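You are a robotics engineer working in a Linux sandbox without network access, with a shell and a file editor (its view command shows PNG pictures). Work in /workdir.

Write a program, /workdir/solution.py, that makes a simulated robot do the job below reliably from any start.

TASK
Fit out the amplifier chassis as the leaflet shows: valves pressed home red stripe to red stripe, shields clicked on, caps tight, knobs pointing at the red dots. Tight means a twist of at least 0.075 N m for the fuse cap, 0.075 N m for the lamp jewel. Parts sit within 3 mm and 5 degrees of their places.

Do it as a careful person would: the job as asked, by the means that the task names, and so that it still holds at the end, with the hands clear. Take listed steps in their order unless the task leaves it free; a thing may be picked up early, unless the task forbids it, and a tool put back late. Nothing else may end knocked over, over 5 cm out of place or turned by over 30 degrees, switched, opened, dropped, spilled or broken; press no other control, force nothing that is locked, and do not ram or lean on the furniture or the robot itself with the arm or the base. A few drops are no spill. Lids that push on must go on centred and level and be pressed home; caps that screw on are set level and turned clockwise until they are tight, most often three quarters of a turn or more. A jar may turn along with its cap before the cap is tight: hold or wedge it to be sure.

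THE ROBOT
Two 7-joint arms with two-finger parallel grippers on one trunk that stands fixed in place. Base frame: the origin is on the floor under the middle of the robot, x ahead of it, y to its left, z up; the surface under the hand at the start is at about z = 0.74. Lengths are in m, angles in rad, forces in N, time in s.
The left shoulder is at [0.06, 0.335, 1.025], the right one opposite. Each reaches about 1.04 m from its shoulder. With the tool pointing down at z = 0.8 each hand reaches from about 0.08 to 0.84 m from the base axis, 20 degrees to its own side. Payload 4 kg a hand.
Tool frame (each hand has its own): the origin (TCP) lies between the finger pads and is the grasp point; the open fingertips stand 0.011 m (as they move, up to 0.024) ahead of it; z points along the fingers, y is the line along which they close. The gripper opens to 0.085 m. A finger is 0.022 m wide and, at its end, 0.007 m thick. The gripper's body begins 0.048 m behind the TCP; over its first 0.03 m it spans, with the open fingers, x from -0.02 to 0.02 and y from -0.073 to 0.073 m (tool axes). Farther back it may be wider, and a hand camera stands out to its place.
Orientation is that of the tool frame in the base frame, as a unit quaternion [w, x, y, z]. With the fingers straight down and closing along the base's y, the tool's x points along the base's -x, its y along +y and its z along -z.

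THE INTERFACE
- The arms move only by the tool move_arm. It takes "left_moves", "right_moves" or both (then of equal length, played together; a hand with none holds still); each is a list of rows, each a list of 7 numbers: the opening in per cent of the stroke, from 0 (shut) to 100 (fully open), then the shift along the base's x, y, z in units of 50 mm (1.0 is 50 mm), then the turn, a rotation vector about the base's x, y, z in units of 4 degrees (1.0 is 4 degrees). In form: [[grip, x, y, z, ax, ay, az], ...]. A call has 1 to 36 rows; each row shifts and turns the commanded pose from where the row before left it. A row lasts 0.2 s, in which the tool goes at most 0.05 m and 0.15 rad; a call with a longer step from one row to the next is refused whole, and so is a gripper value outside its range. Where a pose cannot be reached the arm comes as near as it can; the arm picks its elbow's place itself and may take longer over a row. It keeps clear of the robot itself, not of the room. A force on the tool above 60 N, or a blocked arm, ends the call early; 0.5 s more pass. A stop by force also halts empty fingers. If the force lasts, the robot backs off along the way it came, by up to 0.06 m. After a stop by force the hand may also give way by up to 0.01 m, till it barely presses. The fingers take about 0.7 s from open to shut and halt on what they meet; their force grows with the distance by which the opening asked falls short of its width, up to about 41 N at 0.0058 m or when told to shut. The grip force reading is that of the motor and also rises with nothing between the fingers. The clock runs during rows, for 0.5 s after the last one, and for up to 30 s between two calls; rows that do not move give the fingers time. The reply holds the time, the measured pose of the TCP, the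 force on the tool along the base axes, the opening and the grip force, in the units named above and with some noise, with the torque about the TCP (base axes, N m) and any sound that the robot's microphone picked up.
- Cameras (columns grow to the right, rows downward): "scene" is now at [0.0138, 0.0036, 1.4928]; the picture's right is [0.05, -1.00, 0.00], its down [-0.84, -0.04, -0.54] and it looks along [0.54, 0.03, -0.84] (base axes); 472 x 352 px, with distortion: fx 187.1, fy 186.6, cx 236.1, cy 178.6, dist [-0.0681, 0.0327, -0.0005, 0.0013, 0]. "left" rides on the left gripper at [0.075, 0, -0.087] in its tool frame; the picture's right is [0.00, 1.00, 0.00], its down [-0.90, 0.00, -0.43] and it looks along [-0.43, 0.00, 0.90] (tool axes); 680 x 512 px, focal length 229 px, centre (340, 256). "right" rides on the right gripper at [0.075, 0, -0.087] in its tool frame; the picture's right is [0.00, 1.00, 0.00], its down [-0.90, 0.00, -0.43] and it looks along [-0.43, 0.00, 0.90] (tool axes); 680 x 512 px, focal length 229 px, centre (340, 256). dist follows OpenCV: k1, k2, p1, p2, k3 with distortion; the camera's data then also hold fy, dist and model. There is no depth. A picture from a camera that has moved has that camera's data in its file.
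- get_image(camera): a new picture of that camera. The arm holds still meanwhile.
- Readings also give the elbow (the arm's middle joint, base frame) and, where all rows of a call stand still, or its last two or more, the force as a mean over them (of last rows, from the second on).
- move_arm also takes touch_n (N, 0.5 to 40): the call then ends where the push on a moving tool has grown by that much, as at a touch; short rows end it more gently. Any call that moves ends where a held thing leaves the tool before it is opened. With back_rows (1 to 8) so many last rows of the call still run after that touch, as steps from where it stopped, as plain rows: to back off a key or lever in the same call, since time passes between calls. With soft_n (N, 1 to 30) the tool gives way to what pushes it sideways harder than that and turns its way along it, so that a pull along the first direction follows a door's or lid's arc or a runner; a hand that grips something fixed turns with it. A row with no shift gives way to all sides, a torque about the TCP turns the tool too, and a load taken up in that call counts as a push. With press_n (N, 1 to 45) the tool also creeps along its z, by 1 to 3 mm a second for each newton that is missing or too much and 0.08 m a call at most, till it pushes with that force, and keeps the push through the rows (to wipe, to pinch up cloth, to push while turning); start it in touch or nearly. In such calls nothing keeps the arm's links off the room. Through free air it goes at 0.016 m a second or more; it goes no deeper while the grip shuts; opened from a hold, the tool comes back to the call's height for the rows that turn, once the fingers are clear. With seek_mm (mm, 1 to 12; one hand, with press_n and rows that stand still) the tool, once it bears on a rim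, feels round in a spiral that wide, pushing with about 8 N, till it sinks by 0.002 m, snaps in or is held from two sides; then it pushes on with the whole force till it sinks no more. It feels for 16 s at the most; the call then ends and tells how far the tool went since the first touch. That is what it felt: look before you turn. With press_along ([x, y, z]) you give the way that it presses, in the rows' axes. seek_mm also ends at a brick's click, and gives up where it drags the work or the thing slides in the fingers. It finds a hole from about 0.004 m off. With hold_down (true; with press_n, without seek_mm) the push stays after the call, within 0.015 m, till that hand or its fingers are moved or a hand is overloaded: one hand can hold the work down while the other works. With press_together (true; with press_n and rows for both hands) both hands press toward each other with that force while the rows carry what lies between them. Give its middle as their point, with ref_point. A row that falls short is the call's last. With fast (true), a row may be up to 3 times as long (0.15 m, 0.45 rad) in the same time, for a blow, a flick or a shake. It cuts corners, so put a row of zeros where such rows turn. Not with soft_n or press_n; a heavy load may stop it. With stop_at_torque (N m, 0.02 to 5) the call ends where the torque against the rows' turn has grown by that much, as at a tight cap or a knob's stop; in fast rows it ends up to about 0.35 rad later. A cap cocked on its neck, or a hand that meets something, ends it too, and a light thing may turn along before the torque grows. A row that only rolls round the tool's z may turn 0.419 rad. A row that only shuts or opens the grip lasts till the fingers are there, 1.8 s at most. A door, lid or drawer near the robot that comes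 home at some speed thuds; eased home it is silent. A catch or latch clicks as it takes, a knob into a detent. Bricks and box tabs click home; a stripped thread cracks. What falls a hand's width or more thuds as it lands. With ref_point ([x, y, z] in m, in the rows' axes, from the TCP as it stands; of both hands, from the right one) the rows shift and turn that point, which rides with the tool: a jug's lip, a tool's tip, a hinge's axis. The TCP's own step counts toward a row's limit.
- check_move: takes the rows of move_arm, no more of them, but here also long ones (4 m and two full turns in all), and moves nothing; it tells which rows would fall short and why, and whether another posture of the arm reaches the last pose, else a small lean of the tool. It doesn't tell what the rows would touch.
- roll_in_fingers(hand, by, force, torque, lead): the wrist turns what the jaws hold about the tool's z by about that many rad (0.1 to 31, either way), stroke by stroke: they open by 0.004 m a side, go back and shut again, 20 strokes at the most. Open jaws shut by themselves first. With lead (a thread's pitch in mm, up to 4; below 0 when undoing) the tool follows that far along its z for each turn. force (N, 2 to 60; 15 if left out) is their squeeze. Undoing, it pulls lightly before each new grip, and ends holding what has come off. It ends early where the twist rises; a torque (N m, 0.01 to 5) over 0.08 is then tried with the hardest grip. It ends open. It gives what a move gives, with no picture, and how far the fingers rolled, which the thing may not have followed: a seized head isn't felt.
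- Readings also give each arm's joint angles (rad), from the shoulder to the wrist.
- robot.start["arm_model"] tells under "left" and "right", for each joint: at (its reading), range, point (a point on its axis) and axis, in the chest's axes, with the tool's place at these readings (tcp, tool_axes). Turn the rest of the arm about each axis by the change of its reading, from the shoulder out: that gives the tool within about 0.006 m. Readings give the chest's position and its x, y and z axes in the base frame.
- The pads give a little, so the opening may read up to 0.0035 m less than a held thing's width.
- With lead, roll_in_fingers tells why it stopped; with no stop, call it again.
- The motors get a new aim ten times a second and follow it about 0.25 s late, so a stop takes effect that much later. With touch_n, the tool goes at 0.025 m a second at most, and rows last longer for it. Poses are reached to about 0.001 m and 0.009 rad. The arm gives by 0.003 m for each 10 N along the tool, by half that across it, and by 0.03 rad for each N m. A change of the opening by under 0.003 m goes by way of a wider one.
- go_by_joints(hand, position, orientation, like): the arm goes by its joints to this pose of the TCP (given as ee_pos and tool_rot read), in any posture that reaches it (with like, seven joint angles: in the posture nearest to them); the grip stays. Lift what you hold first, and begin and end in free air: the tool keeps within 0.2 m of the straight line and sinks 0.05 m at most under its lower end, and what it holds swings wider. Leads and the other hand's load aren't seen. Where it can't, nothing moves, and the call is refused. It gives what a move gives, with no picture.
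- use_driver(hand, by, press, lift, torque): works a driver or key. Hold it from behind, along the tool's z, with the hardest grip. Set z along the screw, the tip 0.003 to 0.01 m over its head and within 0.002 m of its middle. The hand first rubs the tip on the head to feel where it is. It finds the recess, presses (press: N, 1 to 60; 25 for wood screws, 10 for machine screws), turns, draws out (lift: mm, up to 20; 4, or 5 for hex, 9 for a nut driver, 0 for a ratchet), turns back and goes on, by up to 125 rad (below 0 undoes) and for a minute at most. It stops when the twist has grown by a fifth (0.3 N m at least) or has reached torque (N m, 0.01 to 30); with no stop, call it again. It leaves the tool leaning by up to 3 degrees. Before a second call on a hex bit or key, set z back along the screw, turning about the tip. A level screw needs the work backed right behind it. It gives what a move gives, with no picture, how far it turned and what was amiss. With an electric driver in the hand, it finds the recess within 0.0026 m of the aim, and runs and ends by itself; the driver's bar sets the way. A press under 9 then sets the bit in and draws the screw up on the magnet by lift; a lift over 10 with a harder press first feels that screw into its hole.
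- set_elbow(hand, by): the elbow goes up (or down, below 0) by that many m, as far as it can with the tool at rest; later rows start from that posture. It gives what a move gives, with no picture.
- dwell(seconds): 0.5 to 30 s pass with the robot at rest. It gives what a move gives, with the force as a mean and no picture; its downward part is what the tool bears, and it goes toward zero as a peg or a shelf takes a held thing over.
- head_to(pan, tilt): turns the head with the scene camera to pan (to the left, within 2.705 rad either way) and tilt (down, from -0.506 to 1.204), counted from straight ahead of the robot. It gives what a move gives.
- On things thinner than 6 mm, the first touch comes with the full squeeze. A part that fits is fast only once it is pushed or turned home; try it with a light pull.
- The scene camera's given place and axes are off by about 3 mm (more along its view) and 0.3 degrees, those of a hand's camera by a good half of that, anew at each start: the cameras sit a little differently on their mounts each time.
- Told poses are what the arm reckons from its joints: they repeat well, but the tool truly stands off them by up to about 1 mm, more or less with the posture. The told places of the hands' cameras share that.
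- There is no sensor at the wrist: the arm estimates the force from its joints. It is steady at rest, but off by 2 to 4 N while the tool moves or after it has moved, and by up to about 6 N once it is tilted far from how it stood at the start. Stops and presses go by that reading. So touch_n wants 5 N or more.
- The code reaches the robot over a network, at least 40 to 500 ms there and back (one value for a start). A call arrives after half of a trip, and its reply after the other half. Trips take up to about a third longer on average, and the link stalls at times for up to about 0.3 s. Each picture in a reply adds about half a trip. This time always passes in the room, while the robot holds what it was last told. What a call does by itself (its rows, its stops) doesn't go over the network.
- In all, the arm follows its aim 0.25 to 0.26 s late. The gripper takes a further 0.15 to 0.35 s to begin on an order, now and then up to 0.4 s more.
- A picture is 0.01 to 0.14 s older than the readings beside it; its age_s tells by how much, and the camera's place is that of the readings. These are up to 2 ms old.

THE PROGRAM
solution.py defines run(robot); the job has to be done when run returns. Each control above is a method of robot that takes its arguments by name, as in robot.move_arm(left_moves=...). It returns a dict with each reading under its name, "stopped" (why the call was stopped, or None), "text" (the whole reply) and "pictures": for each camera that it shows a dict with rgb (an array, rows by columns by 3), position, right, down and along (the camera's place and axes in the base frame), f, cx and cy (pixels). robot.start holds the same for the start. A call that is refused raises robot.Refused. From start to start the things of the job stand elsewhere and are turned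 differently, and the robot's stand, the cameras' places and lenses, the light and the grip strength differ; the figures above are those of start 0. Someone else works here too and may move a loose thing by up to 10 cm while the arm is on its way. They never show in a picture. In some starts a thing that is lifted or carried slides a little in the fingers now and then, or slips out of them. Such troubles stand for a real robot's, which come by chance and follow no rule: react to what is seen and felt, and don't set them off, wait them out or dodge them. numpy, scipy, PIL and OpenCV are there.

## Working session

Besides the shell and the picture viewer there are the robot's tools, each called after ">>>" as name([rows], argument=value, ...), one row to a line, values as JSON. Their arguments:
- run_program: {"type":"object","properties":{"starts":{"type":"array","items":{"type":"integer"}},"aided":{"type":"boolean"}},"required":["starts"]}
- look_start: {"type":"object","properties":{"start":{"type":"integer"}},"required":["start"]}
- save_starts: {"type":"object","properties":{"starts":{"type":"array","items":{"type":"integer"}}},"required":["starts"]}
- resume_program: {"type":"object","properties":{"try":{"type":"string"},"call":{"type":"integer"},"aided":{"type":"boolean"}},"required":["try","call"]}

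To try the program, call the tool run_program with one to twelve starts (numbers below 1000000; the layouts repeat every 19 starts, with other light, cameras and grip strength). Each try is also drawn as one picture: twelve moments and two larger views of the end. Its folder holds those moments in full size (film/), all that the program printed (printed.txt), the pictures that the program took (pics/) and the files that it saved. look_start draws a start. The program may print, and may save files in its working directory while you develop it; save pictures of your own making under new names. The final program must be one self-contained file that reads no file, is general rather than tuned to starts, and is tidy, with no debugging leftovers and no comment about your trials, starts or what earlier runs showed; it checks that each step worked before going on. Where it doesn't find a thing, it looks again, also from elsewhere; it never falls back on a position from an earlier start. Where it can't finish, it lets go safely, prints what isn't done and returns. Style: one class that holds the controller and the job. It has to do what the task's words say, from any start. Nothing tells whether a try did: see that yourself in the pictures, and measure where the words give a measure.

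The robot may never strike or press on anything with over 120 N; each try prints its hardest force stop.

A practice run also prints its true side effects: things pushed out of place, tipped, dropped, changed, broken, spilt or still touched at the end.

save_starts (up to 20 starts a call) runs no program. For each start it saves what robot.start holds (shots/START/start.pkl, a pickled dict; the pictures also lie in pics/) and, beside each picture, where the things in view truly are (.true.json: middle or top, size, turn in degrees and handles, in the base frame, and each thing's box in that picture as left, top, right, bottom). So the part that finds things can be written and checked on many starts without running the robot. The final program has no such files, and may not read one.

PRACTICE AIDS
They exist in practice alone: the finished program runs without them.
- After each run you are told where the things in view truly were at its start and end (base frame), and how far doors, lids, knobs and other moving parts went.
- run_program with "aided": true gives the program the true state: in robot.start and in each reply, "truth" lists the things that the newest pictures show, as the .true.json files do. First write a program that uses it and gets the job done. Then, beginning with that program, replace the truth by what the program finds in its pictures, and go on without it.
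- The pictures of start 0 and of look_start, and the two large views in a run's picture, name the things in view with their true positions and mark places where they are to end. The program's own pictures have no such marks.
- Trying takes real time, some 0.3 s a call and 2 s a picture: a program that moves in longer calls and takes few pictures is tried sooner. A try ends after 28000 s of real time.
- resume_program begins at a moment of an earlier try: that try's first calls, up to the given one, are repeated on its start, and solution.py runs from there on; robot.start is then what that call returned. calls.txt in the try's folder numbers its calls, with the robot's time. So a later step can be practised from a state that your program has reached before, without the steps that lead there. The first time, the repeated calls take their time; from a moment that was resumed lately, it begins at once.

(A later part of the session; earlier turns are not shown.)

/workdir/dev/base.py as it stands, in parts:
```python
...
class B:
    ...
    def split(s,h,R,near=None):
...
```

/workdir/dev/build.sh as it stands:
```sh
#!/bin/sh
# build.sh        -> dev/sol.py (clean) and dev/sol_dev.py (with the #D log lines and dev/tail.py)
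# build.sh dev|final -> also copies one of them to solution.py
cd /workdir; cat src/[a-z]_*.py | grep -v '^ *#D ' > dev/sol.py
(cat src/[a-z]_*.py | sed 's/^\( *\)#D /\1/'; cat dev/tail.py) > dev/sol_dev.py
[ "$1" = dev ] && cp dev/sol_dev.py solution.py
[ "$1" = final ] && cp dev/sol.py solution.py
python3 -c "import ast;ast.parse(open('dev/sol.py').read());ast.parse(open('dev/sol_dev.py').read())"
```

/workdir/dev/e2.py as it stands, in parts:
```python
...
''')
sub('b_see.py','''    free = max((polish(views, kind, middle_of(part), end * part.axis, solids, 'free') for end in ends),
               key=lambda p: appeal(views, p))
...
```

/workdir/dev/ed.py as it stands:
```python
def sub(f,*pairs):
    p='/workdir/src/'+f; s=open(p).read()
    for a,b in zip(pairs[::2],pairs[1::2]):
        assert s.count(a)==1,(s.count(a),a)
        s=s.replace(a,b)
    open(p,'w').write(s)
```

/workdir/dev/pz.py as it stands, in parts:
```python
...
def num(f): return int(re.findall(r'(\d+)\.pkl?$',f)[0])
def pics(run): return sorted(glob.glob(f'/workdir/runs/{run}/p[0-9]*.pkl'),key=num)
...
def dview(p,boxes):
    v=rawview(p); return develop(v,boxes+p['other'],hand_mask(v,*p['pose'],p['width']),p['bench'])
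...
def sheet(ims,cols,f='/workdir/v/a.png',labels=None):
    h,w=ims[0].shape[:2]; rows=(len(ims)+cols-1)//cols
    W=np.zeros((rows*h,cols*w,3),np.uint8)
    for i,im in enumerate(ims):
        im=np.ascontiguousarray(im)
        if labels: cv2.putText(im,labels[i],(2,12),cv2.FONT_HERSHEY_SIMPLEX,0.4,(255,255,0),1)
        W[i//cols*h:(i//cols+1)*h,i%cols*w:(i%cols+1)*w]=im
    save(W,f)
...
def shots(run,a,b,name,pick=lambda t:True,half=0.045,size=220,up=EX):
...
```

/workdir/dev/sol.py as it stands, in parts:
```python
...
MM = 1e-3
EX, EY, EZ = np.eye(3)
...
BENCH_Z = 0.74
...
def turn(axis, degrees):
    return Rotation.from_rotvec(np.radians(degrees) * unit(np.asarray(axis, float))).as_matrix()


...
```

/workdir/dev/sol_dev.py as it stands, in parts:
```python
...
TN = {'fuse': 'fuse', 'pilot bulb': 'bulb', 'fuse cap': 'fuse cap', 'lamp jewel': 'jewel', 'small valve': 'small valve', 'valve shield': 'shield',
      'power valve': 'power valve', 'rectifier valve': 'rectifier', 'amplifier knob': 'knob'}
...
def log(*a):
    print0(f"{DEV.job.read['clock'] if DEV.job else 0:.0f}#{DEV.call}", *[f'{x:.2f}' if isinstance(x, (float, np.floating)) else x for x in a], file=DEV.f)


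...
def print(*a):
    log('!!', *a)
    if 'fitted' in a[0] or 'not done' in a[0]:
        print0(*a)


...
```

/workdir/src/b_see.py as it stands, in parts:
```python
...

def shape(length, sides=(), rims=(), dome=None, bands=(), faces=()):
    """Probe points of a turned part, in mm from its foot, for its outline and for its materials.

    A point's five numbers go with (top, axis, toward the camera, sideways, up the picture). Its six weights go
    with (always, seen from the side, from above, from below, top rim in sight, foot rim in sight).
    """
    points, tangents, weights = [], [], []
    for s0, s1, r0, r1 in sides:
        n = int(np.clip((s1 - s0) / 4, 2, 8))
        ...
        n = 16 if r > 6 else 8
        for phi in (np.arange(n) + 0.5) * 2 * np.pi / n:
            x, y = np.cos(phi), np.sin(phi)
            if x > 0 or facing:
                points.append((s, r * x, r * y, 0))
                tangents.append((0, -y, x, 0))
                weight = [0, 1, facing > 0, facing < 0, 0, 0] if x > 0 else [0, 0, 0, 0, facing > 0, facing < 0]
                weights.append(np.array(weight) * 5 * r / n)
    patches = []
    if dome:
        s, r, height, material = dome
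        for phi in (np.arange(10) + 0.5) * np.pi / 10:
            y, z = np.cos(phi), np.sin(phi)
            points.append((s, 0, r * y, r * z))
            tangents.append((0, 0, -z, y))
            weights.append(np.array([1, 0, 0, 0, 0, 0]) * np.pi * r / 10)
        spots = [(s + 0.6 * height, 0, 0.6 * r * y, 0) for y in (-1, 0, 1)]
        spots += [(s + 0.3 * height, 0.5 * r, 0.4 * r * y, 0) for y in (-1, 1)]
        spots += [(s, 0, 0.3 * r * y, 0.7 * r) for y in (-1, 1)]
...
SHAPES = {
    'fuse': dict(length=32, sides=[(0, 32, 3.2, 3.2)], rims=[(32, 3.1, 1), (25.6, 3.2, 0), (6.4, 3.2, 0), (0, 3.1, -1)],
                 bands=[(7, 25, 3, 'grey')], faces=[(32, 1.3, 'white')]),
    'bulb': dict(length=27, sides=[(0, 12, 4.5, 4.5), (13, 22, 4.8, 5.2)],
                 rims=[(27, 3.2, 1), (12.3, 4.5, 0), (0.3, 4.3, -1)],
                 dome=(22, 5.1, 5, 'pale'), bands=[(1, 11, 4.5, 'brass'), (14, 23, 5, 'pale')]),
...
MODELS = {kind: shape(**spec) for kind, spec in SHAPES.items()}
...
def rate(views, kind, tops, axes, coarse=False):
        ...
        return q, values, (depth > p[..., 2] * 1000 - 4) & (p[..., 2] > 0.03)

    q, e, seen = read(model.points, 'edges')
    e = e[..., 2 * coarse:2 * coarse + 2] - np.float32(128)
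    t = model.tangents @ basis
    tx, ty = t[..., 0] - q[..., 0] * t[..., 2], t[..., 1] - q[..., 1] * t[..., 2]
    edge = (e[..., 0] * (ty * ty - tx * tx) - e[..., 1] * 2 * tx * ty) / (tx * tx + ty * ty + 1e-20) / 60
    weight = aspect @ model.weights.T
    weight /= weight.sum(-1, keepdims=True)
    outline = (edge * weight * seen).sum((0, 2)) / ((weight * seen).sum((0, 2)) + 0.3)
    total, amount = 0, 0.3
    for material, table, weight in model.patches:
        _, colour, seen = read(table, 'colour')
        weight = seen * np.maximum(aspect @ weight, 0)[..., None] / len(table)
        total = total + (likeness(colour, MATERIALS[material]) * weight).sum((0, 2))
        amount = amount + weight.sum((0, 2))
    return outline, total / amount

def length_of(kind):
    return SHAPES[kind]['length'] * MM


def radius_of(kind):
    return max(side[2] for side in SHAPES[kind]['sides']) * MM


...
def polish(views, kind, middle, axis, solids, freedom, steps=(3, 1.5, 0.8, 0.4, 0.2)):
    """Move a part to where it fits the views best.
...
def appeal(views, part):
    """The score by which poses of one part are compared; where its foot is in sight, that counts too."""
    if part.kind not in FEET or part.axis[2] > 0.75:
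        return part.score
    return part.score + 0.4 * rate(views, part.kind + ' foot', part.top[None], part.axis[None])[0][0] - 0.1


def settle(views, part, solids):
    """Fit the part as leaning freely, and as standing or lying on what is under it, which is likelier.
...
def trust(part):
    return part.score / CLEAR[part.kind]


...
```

>>> run_program(starts=[0,8,12,18], aided=true)

```text
start 0: the program ran to its end; ended at 1395 s after 715 calls; force stops 0; side effects: none; picture: runs/035_start0/film.png
truly, at the start (base frame, m): fuse middle [0.36, 0.288, 0.76], turned -96.0 degrees; pilot bulb middle [0.331, 0.006, 0.753], turned -172.0 degrees; fuse cap middle [0.329, -0.244, 0.749], turned -155.0 degrees; lamp jewel middle [0.387, -0.133, 0.751], turned 12.0 degrees; small valve middle [0.471, 0.223, 0.782], turned -131.0 degrees; small valve middle [0.419, 0.281, 0.782], turned -36.0 degrees; small valve middle [0.413, 0.23, 0.782], turned -76.0 degrees; valve shield middle [0.728, -0.268, 0.773], turned -94.0 degrees; valve shield middle [0.617, -0.303, 0.773], turned 28.0 degrees; valve shield middle [0.612, -0.249, 0.773], turned 105.0 degrees; power valve middle [0.65, 0.306, 0.781], turned -165.0 degrees; power valve middle [0.528, 0.217, 0.787], turned -151.0 degrees; rectifier valve middle [0.476, 0.275, 0.794], turned -71.0 degrees; amplifier knob middle [0.489, -0.204, 0.748], turned -55.0 degrees; amplifier knob middle [0.534, -0.195, 0.748], turned -132.0 degrees; amplifier knob middle [0.422, -0.249, 0.748], turned -169.0 degrees
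truly, at the end (base frame, m): fuse middle [0.36, 0.288, 0.76], turned -96.0 degrees; pilot bulb middle [0.331, 0.006, 0.753], turned -172.0 degrees; lamp jewel middle [0.457, -0.072, 0.818], turned -109.0 degrees; small valve middle [0.471, 0.223, 0.782], turned -131.0 degrees; small valve middle [0.419, 0.281, 0.782], turned -36.0 degrees; small valve middle [0.413, 0.23, 0.782], turned -76.0 degrees; valve shield middle [0.728, -0.268, 0.773], turned -94.0 degrees; valve shield middle [0.617, -0.303, 0.773], turned 28.0 degrees; valve shield middle [0.612, -0.249, 0.773], turned 105.0 degrees; power valve middle [0.65, 0.306, 0.781], turned -165.0 degrees; power valve middle [0.528, 0.217, 0.787], turned -151.0 degrees; rectifier valve middle [0.476, 0.275, 0.794], turned -71.0 degrees; amplifier knob middle [0.457, 0.118, 0.807], turned -89.0 degrees; amplifier knob middle [0.457, -0.02, 0.807], turned -90.0 degrees; amplifier knob middle [0.457, 0.026, 0.807], turned -90.0 degrees; amplifier knob middle [0.457, 0.072, 0.807], turned -90.0 degrees
all parts are fitted

start 8: the program ran to its end; ended at 1854 s after 919 calls; force stops 0; side effects: none; picture: runs/035_start8/film.png
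truly, at the start (base frame, m): fuse middle [0.325, 0.216, 0.76], turned -90.0 degrees; pilot bulb middle [0.262, -0.056, 0.753], turned -112.0 degrees; fuse cap middle [0.269, -0.28, 0.749], turned -83.0 degrees; lamp jewel middle [0.236, -0.143, 0.751], turned 154.0 degrees; small valve middle [0.442, 0.164, 0.782], turned -125.0 degrees; small valve middle [0.31, 0.295, 0.751], turned -156.0 degrees; small valve middle [0.384, 0.164, 0.782], turned -70.0 degrees; valve shield middle [0.516, -0.259, 0.773], turned 171.0 degrees; valve shield middle [0.501, -0.319, 0.773], turned -57.0 degrees; valve shield middle [0.464, -0.263, 0.773], turned -95.0 degrees; power valve middle [0.625, 0.238, 0.781], turned 155.0 degrees; power valve middle [0.5, 0.164, 0.787], turned -145.0 degrees; rectifier valve middle [0.442, 0.216, 0.794], turned -65.0 degrees; amplifier knob middle [0.298, -0.161, 0.748], turned -78.0 degrees; amplifier knob middle [0.446, -0.329, 0.748], turned 49.0 degrees; amplifier knob middle [0.329, -0.251, 0.748], turned -90.0 degrees
truly, at the end (base frame, m): fuse middle [0.325, 0.216, 0.76], turned -90.0 degrees; pilot bulb middle [0.261, -0.044, 0.745], turned -173.0 degrees; fuse cap middle [0.357, -0.172, 0.823], turned -105.0 degrees; lamp jewel middle [0.357, -0.122, 0.818], turned 74.0 degrees; small valve middle [0.442, 0.164, 0.782], turned -125.0 degrees; small valve middle [0.31, 0.295, 0.751], turned -156.0 degrees; small valve middle [0.384, 0.164, 0.782], turned -70.0 degrees; valve shield middle [0.516, -0.259, 0.773], turned 171.0 degrees; valve shield middle [0.501, -0.319, 0.773], turned -57.0 degrees; valve shield middle [0.464, -0.263, 0.773], turned -95.0 degrees; power valve middle [0.625, 0.238, 0.781], turned 155.0 degrees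; power valve middle [0.5, 0.164, 0.787], turned -145.0 degrees; rectifier valve middle [0.442, 0.216, 0.794], turned -65.0 degrees; amplifier knob middle [0.357, 0.022, 0.807], turned -89.0 degrees; amplifier knob middle [0.357, -0.07, 0.807], turned -90.0 degrees; amplifier knob middle [0.357, 0.068, 0.807], turned -89.0 degrees
all parts are fitted

start 12: the program ran to its end; ended at 2057 s after 1284 calls; force stops 0; side effects: none; picture: runs/035_start12/film.png
truly, at the start (base frame, m): fuse middle [0.375, 0.166, 0.76], turned -90.0 degrees; pilot bulb middle [0.341, -0.052, 0.753], turned -163.0 degrees; fuse cap middle [0.288, -0.18, 0.749], turned 111.0 degrees; lamp jewel middle [0.474, -0.365, 0.751], turned 151.0 degrees; small valve middle [0.499, 0.072, 0.776], turned 99.0 degrees; small valve middle [0.434, 0.166, 0.782], turned -30.0 degrees; small valve middle [0.399, 0.072, 0.776], turned 42.0 degrees; valve shield middle [0.553, -0.321, 0.773], turned -93.0 degrees; valve shield middle [0.682, -0.366, 0.773], turned -88.0 degrees; valve shield middle [0.507, -0.302, 0.773], turned -96.0 degrees; power valve middle [0.654, 0.185, 0.781], turned -106.0 degrees; power valve middle [0.55, 0.114, 0.787], turned -145.0 degrees; rectifier valve middle [0.492, 0.166, 0.794], turned -65.0 degrees; amplifier knob middle [0.328, -0.295, 0.748], turned -60.0 degrees; amplifier knob middle [0.336, -0.366, 0.748], turned 57.0 degrees; amplifier knob middle [0.332, -0.191, 0.748], turned 140.0 degrees
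truly, at the end (base frame, m): pilot bulb middle [0.341, -0.052, 0.753], turned -163.0 degrees; fuse cap middle [0.407, -0.222, 0.823], turned -53.0 degrees; lamp jewel middle [0.314, -0.008, 0.75], turned -162.0 degrees; small valve middle [0.499, 0.072, 0.776], turned 99.0 degrees; small valve middle [0.434, 0.166, 0.782], turned -30.0 degrees; small valve middle [0.399, 0.072, 0.776], turned 42.0 degrees; valve shield middle [0.553, -0.321, 0.773], turned -93.0 degrees; valve shield middle [0.682, -0.366, 0.773], turned -88.0 degrees; valve shield middle [0.507, -0.302, 0.773], turned -96.0 degrees; power valve middle [0.654, 0.185, 0.781], turned -106.0 degrees; power valve middle [0.55, 0.114, 0.787], turned -145.0 degrees; rectifier valve middle [0.492, 0.166, 0.794], turned -65.0 degrees; amplifier knob middle [0.407, -0.074, 0.807], turned -90.0 degrees; amplifier knob middle [0.407, 0.018, 0.807], turned -91.0 degrees; amplifier knob middle [0.407, -0.028, 0.807], turned -90.0 degrees; amplifier knob middle [0.407, -0.12, 0.807], turned -90.0 degrees
CRASH
CRASH
all parts are fitted

start 18: the program ran to its end; ended at 1400 s after 789 calls; force stops 0; side effects: none; picture: runs/035_start18/film.png
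truly, at the start (base frame, m): fuse middle [0.57, 0.218, 0.76], turned -88.0 degrees; pilot bulb middle [0.55, -0.134, 0.753], turned 70.0 degrees; fuse cap middle [0.51, -0.226, 0.749], turned -95.0 degrees; lamp jewel middle [0.545, -0.167, 0.751], turned -179.0 degrees; small valve middle [0.689, 0.171, 0.782], turned -123.0 degrees; small valve middle [0.629, 0.22, 0.782], turned -28.0 degrees; small valve middle [0.631, 0.168, 0.782], turned -68.0 degrees; valve shield middle [0.834, -0.326, 0.773], turned -177.0 degrees; valve shield middle [0.782, -0.325, 0.773], turned 80.0 degrees; valve shield middle [0.738, -0.272, 0.773], turned 100.0 degrees; power valve middle [0.814, 0.277, 0.781], turned 23.0 degrees; power valve middle [0.747, 0.173, 0.787], turned -143.0 degrees; rectifier valve middle [0.686, 0.223, 0.794], turned -63.0 degrees; amplifier knob middle [0.649, -0.292, 0.748], turned -28.0 degrees; amplifier knob middle [0.729, -0.336, 0.748], turned 89.0 degrees; amplifier knob middle [0.613, -0.244, 0.748], turned -31.0 degrees
truly, at the end (base frame, m): pilot bulb middle [0.55, -0.134, 0.753], turned 70.0 degrees; fuse cap middle [0.607, -0.172, 0.823], turned -42.0 degrees; lamp jewel middle [0.607, -0.122, 0.818], turned -67.0 degrees; small valve middle [0.689, 0.171, 0.782], turned -123.0 degrees; small valve middle [0.629, 0.22, 0.782], turned -28.0 degrees; small valve middle [0.631, 0.168, 0.782], turned -68.0 degrees; valve shield middle [0.834, -0.326, 0.773], turned -177.0 degrees; valve shield middle [0.782, -0.325, 0.773], turned 80.0 degrees; valve shield middle [0.738, -0.272, 0.773], turned 100.0 degrees; power valve middle [0.814, 0.277, 0.781], turned 23.0 degrees; power valve middle [0.747, 0.173, 0.787], turned -143.0 degrees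; rectifier valve middle [0.686, 0.223, 0.794], turned -63.0 degrees; amplifier knob middle [0.607, 0.022, 0.807], turned -88.0 degrees; amplifier knob middle [0.607, 0.068, 0.807], turned -91.0 degrees; amplifier knob middle [0.607, -0.07, 0.807], turned -92.0 degrees; amplifier knob middle [0.607, -0.024, 0.807], turned -89.0 degrees
all parts are fitted
```

```bash
cd /workdir; grep -E 'FAULT|!!' runs/035_*/log.txt | grep -v 'tipped' | cut -c10-150; grep -A12 Traceback runs/035_start12/log.txt | cut -c1-170 | tail -14
```

```text
start0/log.txt:363#192 FAULT tip fuse cap 60 at [-145   77  -29] [([-165, 61, -47], 87)]
start0/log.txt:508#265 !! fuse cap: no way there
start0/log.txt:759#371 FAULT tip knob 60 at [-145  -23  -29] [([-143, -56, -48], 0)]
start0/log.txt:860#423 !! knob: the knob slipped out
start0/log.txt:967#477 FAULT tip knob 60 at [-145  -23  -29] [([-157, -31, -46], 86)]
start0/log.txt:1395#715 !! all parts are fitted
start12/log.txt:211#154 FAULT tip jewel 68 at [-165   84  -33] [([-152, 93, -46], 90)]
start12/log.txt:253#185 !! jewel: the jewel is not plain to see
start12/log.txt:397#285 !! jewel: the jewel is not plain to see
start12/log.txt:397#285 FAULT GAVE UP jewel
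start12/log.txt:423#303 !! fuse cap: the fuse cap seems to have been moved
start12/log.txt:435#316 !! fuse cap: the fuse cap is not there
start12/log.txt:514#366 FAULT tip fuse cap 68 at [-165   18  -31] [([-157, 0, -47], 87)]
start12/log.txt:657#448 FAULT tip fuse cap 165 at [-160  151  -18] [([-153, 143, -47], 87)]
start12/log.txt:758#513 !! fuse cap: the fuse cap is not there
start12/log.txt:795#531 !! fuse cap: row 1 steps farther than a row can; nothing moved
start12/log.txt:827#552 !! fuse cap: the fingers missed the fuse cap
start12/log.txt:877#577 !! fuse cap: the fingers missed the fuse cap
start12/log.txt:1198#738 FAULT tip knob 68 at [-165  178  -32] [([-160, 164, -46], 86)]
start12/log.txt:1264#785 FAULT tip knob 68 at [-165  258  -31] [([-159, 247, -46], 90), ([-160, 164, -46], 86)]
start12/log.txt:1349#837 FAULT tip knob 60 at [-165  -17  -29] []
start12/log.txt:1714#1051 !! knob: the knob is not plain to see
start12/log.txt:1732#1063 !! knob: the knob is not plain to see
start12/log.txt:1749#1075 !! knob: the knob is not plain to see
start12/log.txt:1769#1087 !! knob: the knob is not plain to see
start12/log.txt:1775#1089 !! knob: it found no way there; nothing moved
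start12/log.txt:1808#1102 !! knob: the knob is not there
start12/log.txt:1827#1116 !! knob: the knob is not plain to see
start12/log.txt:1843#1128 !! knob: the knob is not there
start12/log.txt:2056#1282 !! all parts are fitted
start18/log.txt:322#189 FAULT tip fuse cap 68 at [-161   60  -30] [([-151, 53, -47], 87)]
start18/log.txt:415#241 FAULT tip fuse cap 135 at [-156   69  -31] [([-144, 43, -47], 87)]
start18/log.txt:688#360 FAULT tip knob 68 at [-161   59  -32] [([-149, 55, -46], 90)]
start18/log.txt:778#411 FAULT tip knob 60 at [-160  122  -29] [([-191, 122, -46], 90), ([-149, 55, -46], 90)]
start18/log.txt:874#465 FAULT tip knob 68 at [-174  -94  -31] [([-173, -106, -46], 90)]
start18/log.txt:1108#622 !! knob: the knob seems to have been moved
start18/log.txt:1140#639 !! knob: the knob seems to have been moved
start18/log.txt:1400#789 !! all parts are fitted
start8/log.txt:252#154 FAULT tip jewel 68 at [-163  136  -26] [([-167, 151, -46], 90)]
start8/log.txt:528#271 FAULT tip fuse cap 60 at [-145   54  -28] [([-151, 68, -47], 87)]
start8/log.txt:683#346 FAULT tip fuse cap 60 at [-166  -52  -28] [([-156, -65, -47], 87)]
start8/log.txt:1467#718 FAULT tip knob 68 at [-146   55  -25] [([-58, 73, 11], 0), ([-142, 63, -46], 90)]
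start8/log.txt:1529#752 !! knob: the knob is not plain to see
start8/log.txt:1634#808 FAULT tip knob 60 at [-165  -13  -29] [([-166, -23, -46], 90)]
start8/log.txt:1714#848 !! knob: the fingers missed the knob
start8/log.txt:1854#919 !! all parts are fitted
--
1775#1089 Traceback (most recent call last):
  File "solution.py", line 2180, in fit_all
    self.pick_up(kind)
    ~~~~~~~~~~~~^^^^^^
  File "solution.py", line 1906, in pick_up
    part, views = self.inspect(plan.hand, plan.part) if plan else self.inspect(nearer_hand(sure[0].top), sure[0])
                  ~~~~~~~~~~~~^^^^^^^^^^^^^^^^^^^^^^
  File "solution.py", line 1681, in inspect
    views, middle = self.look_at(hand, part, 4), middle_of(part)
                    ~~~~~~~~~~~~^^^^^^^^^^^^^^^
  File "solution.py", line 1514, in look_at
    self.make_room(hand)
    ~~~~~~~~~~~~~~^^^^^^
```

```bash
cd /workdir; awk -F'#' '$1>205 && $1<400' runs/035_start12/log.txt | cut -c1-200; echo ...; awk -F'#' '$1>655 && $1<960' runs/035_start12/log.txt | grep -v '^ ' | cut -c1-220;  grep -B1 -A22 '795#531 Traceback' runs/035_start12/log.txt | grep -E 'line|self\.' | cut -c1-150
```

```text
211#154 FAULT tip jewel 68 at [-165   84  -33] [([-152, 93, -46], 90)]
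211#154 !! jewel: tipped
236#173 search [-165   84  -33] jewel@[-153   92  -46] tilt 90 tr 0.73 |err [-0.2 -0.4  0.3] ttilt 90
253#185 unclear right jewel@[-152   93  -46] tilt 90 tr 0.58 |err [ 0.4 -0.3  0.3] ttilt 90
253#185 !! jewel: the jewel is not plain to see
306#229 survey left 14 [np.int64(208), np.int64(-214)] [ -2 240 -46]
306#229    rectifier[ 27 266  -2]0/1.13 power valve[ 85 214  -9]0/1.08 small valve[-65 172 -20]24/1.05 power valve[189 285 -15]0/1.04 small valve[-30 266 -14]0/1.01 fuse[-90 266 -36]0/0.98 small valve
369#273 survey right 14 [np.int64(208), np.int64(-214)] [ -2 240 -46]
369#273    thumb nut[  39 -350  -51]0/1.11 thumb nut[ -17 -350  -51]0/1.11 thumb nut[  95 -350  -51]0/1.08 thumb nut[ -73 -350  -51]0/1.07 knob[-129 -266  -48]0/0.92 knob[-138 -195  -48]0/0.92 knob[ -
397#285 unclear right jewel@[-152   93  -46] tilt 90 tr 0.57 |err [0.6 0.  0.3] ttilt 90
397#285 !! jewel: the jewel is not plain to see
397#285 FAULT GAVE UP jewel
...
657#448 FAULT tip fuse cap 165 at [-160  151  -18] [([-153, 143, -47], 87)]
657#448 !! fuse cap: tipped
661#450   unwind right [-1.545, 0.686, -1.285, 1.665, 0.682, 1.318, 1.887]
665#451   unwound right [-0.951, 0.363, -0.223, 1.677, 0.087, 1.115, 2.445]
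687#470 search [-160  151  -18] fuse cap@[-154  143  -48] tilt 90 tr 0.99 |err [-0.2 -0.1 -0.2] ttilt 87
719#485 seen right fuse cap@[-153  143  -48] tilt 90 tr 0.82 |err [-0.1  0.  -0.2] ttilt 87 sg inf was 0.99
719#485 grasp right slant 90 lay 7.98 [  0.   -0.  -56.4]
727#489   glimpse 0.73 fuse cap@[-153  143  -48] tilt 90 tr 0.87 |err [-0.1  0.  -0.2] ttilt 87
733#493   shut 17.90 20.70 off [-0.3 -0.4 -0.5] F [-0.1, 0.6, 0.7]
736#494 on right lay 7.19 [  0.1  -0.  -90. ]
739#497   down fuse cap@[-165  100  -48] tilt 90 tr 1.00 above 16.10
758#513 !! fuse cap: the fuse cap is not there
770#525 seen left fuse cap@[-182  103  -48] tilt 90 tr 0.85 |err [-0.9  0.2 -0.2] ttilt 87 sg inf was 0.87
770#525 grasp right slant 65 stand 4.81 [-24.7  -3.7  98.5]
788#530   glimpse 0.61 fuse cap@[-182  103  -48] tilt 90 tr 0.85 |err [-0.9  0.6 -0.2] ttilt 87
788#531   > move_arm {}  ["right hand out of reach, approached as far as the arm can: row 30 (row 30: the arm would meet the robot's body; short by 0.001 m and 0.052 rad)"]
795#531 REFUSED move_arm row 1 steps farther than a row can; nothing moved
795#531 Traceback (most recent call last):
795#531 !! fuse cap: row 1 steps farther than a row can; nothing moved
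800#536   check right hand would fall short: row 5, 6, 7, 8, 9, 10, 11, 12, 13, 14, 15, 16, 17, 18, 19, 20, 21, 22, 23, 24, 25, 26, 27, 28, 29, 30 (row 5: joint 6, 7 at its end (1 is at the shoulder); short by 0.0 m and 
812#545 seen right fuse cap@[-182  102  -48] tilt 90 tr 0.83 |err [-1.1 -0.4 -0.2] ttilt 87 sg inf was 0.85
812#545 grasp right slant 65 stand 4.76 [-24.5  -4.9 101.3]
822#549   glimpse 0.66 fuse cap@[-182  102  -48] tilt 90 tr 0.84 |err [-0.8 -0.4 -0.2] ttilt 87
825#551   missed off [0.3 2.8 5.8] F [-0.9, 0.6, 1.0] [-0.19, -0.07, -0.13]
827#552 !! fuse cap: the fingers missed the fuse cap
849#567 seen left fuse cap@[-182  104  -48] tilt 90 tr 0.91 |err [-1.   0.7 -0.2] ttilt 87 sg inf was 0.83
849#567 grasp right slant 90 lay 12.19 [ 0. -0. 99.]
862#572   glimpse 0.69 fuse cap@[-182  103  -48] tilt 90 tr 0.90 |err [-0.9  0.1 -0.2] ttilt 87
876#576   missed off [0.2 0.5 9.1] F [-0.6, 0.6, 1.0] [-0.08, -0.05, 0.02]
877#577 !! fuse cap: the fingers missed the fuse cap
894#591 seen left fuse cap@[-182  103  -48] tilt 90 tr 0.90 |err [-1.   0.4 -0.2] ttilt 87 sg inf was 0.91
894#591 push right [-183   78  -28] [ 0.  17.5 -9.5] [ 7.9 47.3  0. ]
943#620 search [-162  122   15] fuse cap@[-175  147  -48] tilt 90 tr 1.02 |err [-0.1 -0.3 -0.2] ttilt 87
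  File "solution.py", line 2180, in fit_all
    self.pick_up(kind)
  File "solution.py", line 1912, in pick_up
    return self.take(plan, views)
  File "solution.py", line 2340, in take
  File "solution.py", line 1933, in take
    self.grasp(plan, views, self.boxes)
  File "solution.py", line 1873, in grasp
    self.arrive(hand, drawn_back(goal, STANDOFF - 0.01))
  File "solution.py", line 1388, in arrive
    self.slide(hand, goal, 0.01)
  File "solution.py", line 1384, in slide
    self.play(hand, np.vstack([between(self.aim[hand], goal, step, 4), goal]), **options)
  File "solution.py", line 1356, in play
```

```bash
cd /workdir; awk -F'#' '$1>1640 && $1<1900' runs/035_start12/log.txt | grep -v '^ ' | cut -c1-200; echo ...; awk -F'#' '$1>1465 && $1<1760' runs/035_start8/log.txt | cut -c1-200 | grep -vE 'hover|load|touch'; echo ...;  awk -F'#' '$1>1080 && $1<1180' runs/035_start18/log.txt | cut -c1-200
```

```text
1651#1010 seen right knob@[-166  157  -48] tilt 0 tr 0.86 mark 78.4 |err [-0.8 -0.3  0.5] ttilt 0 merr -0.6 sg 0.41 was 1.00
1651#1010 grasp left slant 0 insert 0.84 [   0.    0. -120.]
1656#1012   unwind right [-1.55, 0.737, -1.353, 1.66, 0.737, 1.361, 1.826]
1661#1013   unwound right [-0.958, 0.365, -0.236, 1.679, 0.091, 1.114, 2.442]
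1668#1017   glimpse 0.74 knob@[-166  157  -48] tilt 0 tr 0.91 mark 78.4 |err [-0.8 -0.3  0.5] ttilt 0 merr -0.6
1674#1021   shut 20.30 21.00 off [-0.4  0.1 -0.3] F [0.4, -1.1, -0.1]
1676#1022 on left insert 0.51 [  0.1   0.3 160. ]
1681#1025   load knob@[-59  26  44] tilt 0 mark 0.1 |err [-0.4  0.3 -0.4] ttilt 1 merr 0.1 turned -0.64 sg 0.79
1681#1025   hover knob@[-59  26  44] tilt 0 mark -0.5 |err [-0.4  0.3 -0.4] ttilt 1 merr -0.5 marks 9 [-0.3  0.2  0. ]
1682#1027   > move_arm {'touch_n': 6} stopped in row 10 (left hand): the force on the tool changed by as much as was asked; the commanded pose now lies on the row's line, as far along as the tool got 
1685#1027   touch [ 0.2 -0.2 -0.4] True [0.2, -0.3, -0.8]
1694#1037 check knob@[-58  26  11] tilt 0 tr 0.75 mark 0.2 |err [-0.4 -0.2  0. ] ttilt 0 merr 0.2 sg 0.47 off [ 0.2 -0.4  0. ] other 0.04 [ 0.9 -0.6  0.5] 4.22 True
1714#1051 unclear right knob@[-155   -5  -46] tilt 90 tr 0.68 mark None
1714#1051 !! knob: the knob is not plain to see
1732#1063 unclear right knob@[-141 -393  -46] tilt 90 tr 0.52 mark None
1732#1063 !! knob: the knob is not plain to see
1749#1075 unclear right knob@[-143 -444  -48] tilt 0 tr 0.57 mark None
1749#1075 !! knob: the knob is not plain to see
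1769#1087 unclear right knob@[-142 -503  -48] tilt 0 tr 0.55 mark None
1769#1087 !! knob: the knob is not plain to see
1775#1089   unwind right [0.065, 0.703, 1.45, 1.714, -0.709, 1.382, -3.033]
1775#1089 REFUSED go_by_joints it found no way there; nothing moved
1775#1089 Traceback (most recent call last):
1775#1089 !! knob: it found no way there; nothing moved
1775#1089   unwind right [0.065, 0.703, 1.45, 1.714, -0.709, 1.382, -3.033]
1794#1090   unwound right [-0.932, 0.36, -0.197, 1.682, 0.077, 1.108, 2.457]
1808#1102 !! knob: the knob is not there
1827#1116 unclear right knob@[-142 -571  -46] tilt 90 tr 0.58 mark None
1827#1116 !! knob: the knob is not plain to see
1843#1128 !! knob: the knob is not there
1892#1172 survey left 14 [np.int64(208), np.int64(-214)] [ -2 240 -46]
1892#1172    rectifier[ 27 266  -2]0/1.14 power valve[189 285 -15]0/1.06 bulb[-124   48  -43]0/1.06 small valve[-31 266 -14]0/1.06 small valve[ 34 173 -21]25/1.03 power valve[ 85 214  -9]0/1.02 fuse[-
...
1467#718 FAULT tip knob 68 at [-146   55  -25] [([-58, 73, 11], 0), ([-142, 63, -46], 90)]
1467#718 !! knob: tipped
1492#737 search [-146   55  -25] knob@[-143   62  -46] tilt 90 tr 0.66 mark 9.9 |err [-1.1 -0.7  0.1] ttilt 90
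1506#739   unwind left [1.527, -1.038, 1.365, 1.705, 1.007, 1.681, 1.564]
1513#740   unwound left [-0.925, 0.36, -0.192, 1.681, 0.079, 1.11, 2.457]
1529#752 unclear right knob@[-142   62  -46] tilt 90 tr 0.81 mark None |err [ 0.1 -1.1  0.1] ttilt 90
1529#752 !! knob: the knob is not plain to see
1551#764 seen right knob@[-142   62  -46] tilt 90 tr 0.80 mark None |err [ 0.2 -1.1  0.1] ttilt 90 sg inf was 0.81
1551#764 grasp right slant 65 stand 5.18 [ 24.8   2.8 -83.5]
1561#768   glimpse 0.75 knob@[-142   62  -46] tilt 90 tr 0.87 mark None |err [ 0.3 -1.   0.1] ttilt 90
1568#772   shut 20.30 41.60 off [0.2 0.7 0.1] F [-2.1, -1.6, 2.1]
1571#773 on right stand 3.50 [-47.1  -0.  -90. ]
1578#776   down knob@[-165  -31  -47] tilt 18 tr 1.00 mark None above 0.71
1603#792 seen left knob@[-165  -27  -48] tilt 0 tr 0.77 mark 55.7 |err [ 0.3 -0.1  0.5] ttilt 0 merr -0.3 sg 0.37 was 1.00
1603#792 grasp right slant 0 insert 1.29 [   0.    0. -170.]
1613#797   glimpse 0.74 knob@[-165  -28  -48] tilt 0 tr 0.79 mark 55.8 |err [ 0.1 -0.7  0.5] ttilt 0 merr -0.2
1621#801   shut 20.70 42.10 off [-0.2  0.4 -0.3] F [-1.0, -0.2, 2.7]
1634#808 FAULT tip knob 60 at [-165  -13  -29] [([-166, -23, -46], 90)]
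1634#808 !! knob: tipped
1667#827 search [-165  -13  -29] knob@[-167  -24  -46] tilt 90 tr 0.74 mark 7.1 |err [-1.  -0.9  0.1] ttilt 90
1690#839 seen right knob@[-167  -24  -46] tilt 90 tr 0.81 mark 4.3 |err [-0.6 -0.8  0.1] ttilt 90 sg 1.27 was 0.74
1690#839 grasp left slant 65 stand 6.13 [-24.9  -1.9  94.3]
1708#845   glimpse 0.74 knob@[-167  -24  -46] tilt 90 tr 0.84 mark 5.5 |err [-0.9 -1.   0.1] ttilt 90
1712#847   missed off [ 2.1 -1.7  3.3] F [0.9, -1.8, 6.1] [0.37, -0.31, 0.14]
1714#848 !! knob: the fingers missed the knob
1743#862 seen right knob@[-166  -23  -46] tilt 90 tr 0.77 mark 4.4 |err [-0.4 -0.5  0.1] ttilt 90 sg 1.18 was 0.81
1743#862 grasp right slant 65 stand 7.07 [-25.8   7.4  96.6]
1758#866   glimpse 0.69 knob@[-167  -24  -46] tilt 90 tr 0.79 mark 5.8 |err [-0.9 -0.6  0.1] ttilt 90
...
1101#618 seen right knob@[-149   55  -46] tilt 90 tr 0.76 mark -117.6 |err [-0.3 -0.2  0.1] ttilt 90 sg 0.53 was 0.96
1101#618 grasp right slant 65 stand 4.25 [-11.6 -22.2 -27.6]
1108#622 !! knob: the knob seems to have been moved
1129#635 seen right knob@[-174 -105  -46] tilt 90 tr 0.79 mark -147.2 |err [-0.5  0.3  0.1] ttilt 90 sg 1.44 was 0.81
1129#635 grasp right slant 65 stand 4.25 [-21.  -13.5 -57.2]
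1140#639 !! knob: the knob seems to have been moved
1155#652 seen right knob@[-174 -105  -46] tilt 90 tr 0.73 mark -147.3 |err [-0.7  0.4  0.1] ttilt 90 sg 0.89 was 0.79
1155#652 grasp right slant 65 stand 4.66 [-21.  -13.5 122.7]
1165#656   glimpse 0.79 knob@[-174 -106  -46] tilt 90 tr 0.78 mark -147.2 |err [-0.7  0.1  0.1] ttilt 90
1171#659   shut 20.40 27.80 off [-0.3 -0.2  0.3] F [1.5, -2.5, 3.7]
1173#660 on right stand 2.99 [47.3  0.  90. ]
```

```bash
cd /workdir/dev; export OMP_NUM_THREADS=1 OPENBLAS_NUM_THREADS=1; cat > q65.py <<'E'
from pz import *
ims,lab=[],[]
for run,a,b,name,pk in (('035_start12',174,185,'jewel',lambda t:t['tilt']>60),('035_start8',174,200,'jewel',lambda t:t['tilt']>60),('034_start9',295,320,'jewel',lambda t:t['tilt']>60)):
    i,l=shots(run,a,b,name,pk,half=0.02,size=200)
    k=[j for j,x in enumerate(l) if float(x[-4:])<0.175][:4]
    ims+=[i[j] for j in k]; lab+=[l[j] for j in k]
sheet(ims[:24],6,labels=lab)
E
python3 q65.py; grep -h 'seen.*jewel.*ttilt 90' ../runs/03[245]_*/log.txt | cut -c1-130
```

```text
461#306 seen right jewel@[-132 -252  -46] tilt 90 tr 0.84 |err [-0.7 -0.4  0.3] ttilt 90 sg inf was 0.87
305#186 seen left jewel@[-167  149  -46] tilt 90 tr 0.86 |err [ 0.4 -2.4  0.3] ttilt 90 sg inf was 0.77
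```

View /workdir/v/a.png

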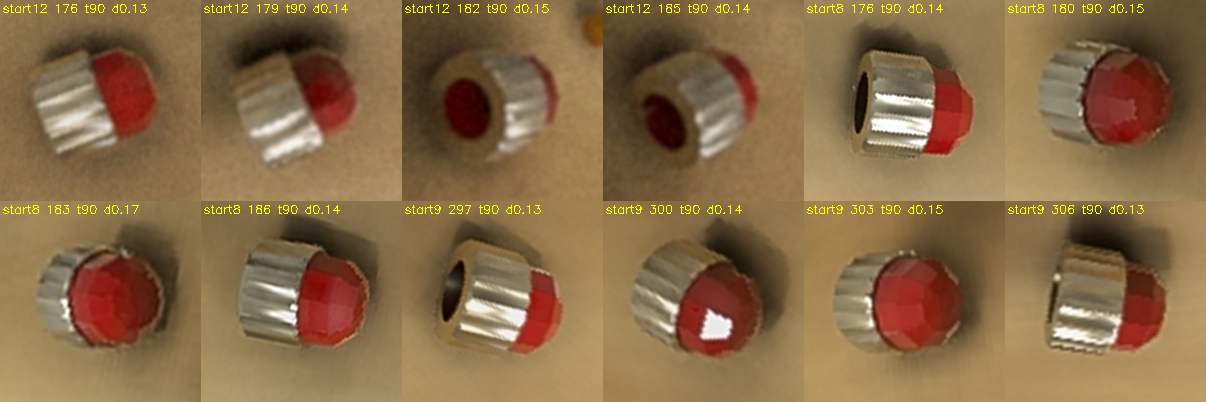

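```bash
cd /workdir/dev; export OMP_NUM_THREADS=1 OPENBLAS_NUM_THREADS=1; python3 - <<'E'
from ed import sub
sub('b_see.py', """def shape(length, sides=(), rims=(), dome=None, bands=(), faces=()):""", """def shape(length, sides=(), rims=(), bore=None, dome=None, bands=(), faces=()):""",
"""    patches = []
    if dome:
""", """    for phi in np.arange(12) * np.pi / 6 if bore else ():
        points.append((0, bore * np.cos(phi), bore * np.sin(phi), 0))
        tangents.append((0, -np.sin(phi), np.cos(phi), 0))
        weights.append(np.array([0, 0, 0, 1, 0, 0]) * bore)
    patches = []
    if dome:
""",
"""        weight /= weight.sum(-1, keepdims=True)""" if 0 else """    weight /= weight.sum(-1, keepdims=True)
""", """    weight /= weight.sum(-1, keepdims=True) + 1e-6
""")
E
cd ..; sh dev/build.sh; cd dev; cat > q72.py <<'E'
from q66 import *
import re,os
def collect():
    S=[]
    for run in [os.path.basename(r) for r in sorted(glob.glob('/workdir/runs/03[45]_*'))]:
        d=L(sorted(glob.glob(f'/workdir/runs/{run}/grasp_*.pk'),key=num)[-1]); B,o=d['boxes'],d['origin']; F=pics(run); ups={}
        for l in open(f'/workdir/runs/{run}/log.txt'):
            m=re.match(r'\d+#(\d+) (?:seen|unclear) \w+ (knob|fuse cap|jewel)@\[(.*?)\] tilt (\d+) tr (\S+)',l)
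            if not m: continue
            c=int(m[1]); kind=m[2]; P=[L(f) for f in [f for f in F if num(f)<=c][-4:]]; mid=o+np.array(m[3].split(),float)*MM
            T=[t for p in P for t in p['truth'] or [] if TN.get(t['name'])==kind and np.linalg.norm(t['centre']-mid)<.012]
            cls='false' if not T and (mid-o)[1]<-.37 else None if not T else 'lying' if T[0]['tilt']>60 else 'up'
            if cls=='up':
                ups[kind]=ups.get(kind,0)+1
                if ups[kind]>1: continue
            if cls and mid[2]<.76:
                V=[dview(p,B) for p in P]
                for v in V: v.rgb=None
                S.append((kind,cls,run,c,V,B,mid,turn(EZ,T[0]['yaw']+90)@EX if T else None))
    return S
def ev(S,kind,spec,show=True):
    MODELS[kind]=shape(**spec); out={}
    for k,cls,run,c,V,B,mid,ax in S:
        if k!=kind: continue
        if cls=='up': p=polish(V,kind,np.array([*mid[:2],BENCH_Z+length_of(kind)/2]),EZ,B,'slide'); p.score+=.1
        elif cls=='false': p=settle(V,Record(kind=kind,top=mid+EZ*.008,axis=EZ),B)
        else:
            a,b=[polish(V,kind,np.array([*mid[:2],BENCH_Z+radius_of(kind)]),e*ax,B,'swivel') for e in (1,-1)]
            p=max(a,b,key=lambda q:q.score); out.setdefault('margin',[]).append(appeal(V,a)-appeal(V,b)); p.score+=.08
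        out.setdefault(cls,[]).append(trust(p))
    for k,v in out.items(): print('   ',k,len(v),np.round(np.sort(v)[:14] if k!='false' else np.sort(v)[::-1][:8],2),'mean %.3f'%np.mean(v))
if __name__=='__main__':
    S=collect()
    J=SHAPES['jewel']; K=SHAPES['knob']; C=SHAPES['fuse cap']
    for name,kind,spec in [('old','jewel',J),('bore','jewel',dict(J,bore=5.7)),
        ('ring','jewel',dict(J,bore=5.7,sides=[(0,12,10.3,10.3),(13,17,8,8)],rims=[(12.5,8,0),(0,10,-1)],bands=[(13,18,8,'red')])),
        ('ring2','jewel',dict(J,bore=5.7,sides=[(0,12,10.3,10.3),(13,17,8,8)],rims=[(12.5,9,0),(0,10,-1)],bands=[(14,18,8,'red')],faces=[(0,2.5,'red')])),
        ('old','knob',K),('bore','knob',dict(K,bore=3.1,sides=[(3,17,10.1,9.4)])),('bore nofoot','knob',dict(K,bore=3.1,sides=[(3,17,10.1,9.4)],faces=[(17,5,'cream')])),
        ('old','fuse cap',C),('bore','fuse cap',dict(C,bore=3.5))]:
        print(kind,name); ev(S,kind,spec)
    MODELS['fuse cap foot']=shape(18,bore=3.5); print('cap foot=bore'); ev(S,'fuse cap',C); ev(S,'fuse cap',dict(C,bore=3.5))
E
time timeout 570 python3 q72.py
```

```text
jewel old
    up 8 [0.75 0.82 0.83 0.84 0.86 0.92 0.95 0.99] mean 0.870
    margin 4 [-0.81  0.44  0.47  0.54] mean 0.160
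    lying 4 [0.57 0.58 0.84 0.86] mean 0.713
jewel bore
    up 8 [0.75 0.82 0.83 0.84 0.86 0.92 0.95 0.99] mean 0.870
    margin 4 [-0.8   0.53  0.55  0.59] mean 0.216
    lying 4 [0.64 0.64 0.85 0.87] mean 0.749
jewel ring
    up 8 [0.76 0.81 0.83 0.83 0.85 0.91 0.95 0.97] mean 0.865
    margin 4 [-0.86  0.6   0.71  0.73] mean 0.296
    lying 4 [0.73 0.76 0.87 0.89] mean 0.814
jewel ring2
    up 8 [0.81 0.84 0.85 0.86 0.87 0.92 0.97 0.98] mean 0.887
    margin 4 [-0.65  0.51  0.64  0.64] mean 0.286
    lying 4 [0.71 0.72 0.89 0.89] mean 0.801
knob old
    up 8 [0.79 0.84 0.87 0.88 0.88 0.88 0.89 0.96] mean 0.873
    false 14 [0.63 0.62 0.62 0.61 0.59 0.58 0.58 0.57] mean 0.581
    margin 17 [-0.39 -0.36 -0.34 -0.32 -0.31 -0.31 -0.31 -0.28 -0.26 -0.26 -0.21 -0.21  0.15  0.23] mean -0.123
    lying 17 [0.69 0.7  0.73 0.75 0.76 0.76 0.77 0.79 0.8  0.8  0.81 0.81 0.83 0.83] mean 0.788
knob bore
    up 8 [0.78 0.83 0.87 0.88 0.88 0.88 0.88 0.96] mean 0.869
    false 14 [0.64 0.63 0.62 0.61 0.61 0.6  0.59 0.59] mean 0.589
    margin 17 [-0.44 -0.42 -0.39 -0.39 -0.39 -0.33 -0.32 -0.27 -0.27 -0.27 -0.25 -0.24  0.14  0.24] mean -0.133
    lying 17 [0.69 0.72 0.76 0.76 0.77 0.78 0.78 0.8  0.8  0.83 0.84 0.85 0.85 0.86] mean 0.808
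knob bore nofoot
    up 8 [0.78 0.83 0.87 0.88 0.88 0.88 0.88 0.96] mean 0.869
    false 14 [0.66 0.65 0.63 0.62 0.61 0.6  0.6  0.59] mean 0.595
    margin 17 [-0.5  -0.45 -0.44 -0.38 -0.34 -0.33 -0.32 -0.29 -0.29 -0.23 -0.22 -0.19  0.17  0.18] mean -0.132
    lying 17 [0.7  0.75 0.79 0.79 0.8  0.8  0.82 0.83 0.83 0.84 0.86 0.86 0.87 0.91] mean 0.838
fuse cap old
    up 8 [0.96 0.96 1.   1.   1.02 1.04 1.05 1.09] mean 1.016
    margin 24 [-0.16 -0.16 -0.13 -0.12 -0.03 -0.02  0.02  0.03  0.03  0.04  0.05  0.05  0.06  0.07] mean 0.050
    lying 24 [0.57 0.6  0.61 0.63 0.82 0.83 0.83 0.84 0.84 0.85 0.85 0.87 0.87 0.87] mean 0.835
fuse cap bore
    up 8 [0.96 0.96 1.   1.   1.02 1.04 1.05 1.09] mean 1.016
    margin 24 [-0.26 -0.2  -0.19 -0.18 -0.08 -0.06 -0.    0.01  0.01  0.02  0.03  0.04  0.06  0.08] mean 0.041
    lying 24 [0.57 0.6  0.63 0.63 0.81 0.81 0.82 0.82 0.83 0.84 0.84 0.86 0.86 0.87] mean 0.830
cap foot=bore
    up 8 [0.96 0.96 1.   1.   1.02 1.04 1.05 1.09] mean 1.016
    margin 24 [-0.31 -0.25 -0.22 -0.2  -0.13 -0.09 -0.08 -0.05 -0.03 -0.01  0.01  0.06  0.07  0.08] mean 0.038
    lying 24 [0.57 0.6  0.61 0.63 0.82 0.83 0.83 0.84 0.84 0.85 0.85 0.87 0.87 0.87] mean 0.835
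    up 8 [0.96 0.96 1.   1.   1.02 1.04 1.05 1.09] mean 1.016
    margin 24 [-0.42 -0.28 -0.28 -0.27 -0.15 -0.1  -0.09 -0.08 -0.07 -0.04 -0.02  0.02  0.03  0.09] mean 0.028
    lying 24 [0.57 0.6  0.63 0.63 0.81 0.81 0.82 0.82 0.83 0.84 0.84 0.86 0.86 0.87] mean 0.830
real	0m47.199s
user	0m40.893s
sys	0m3.973s
```

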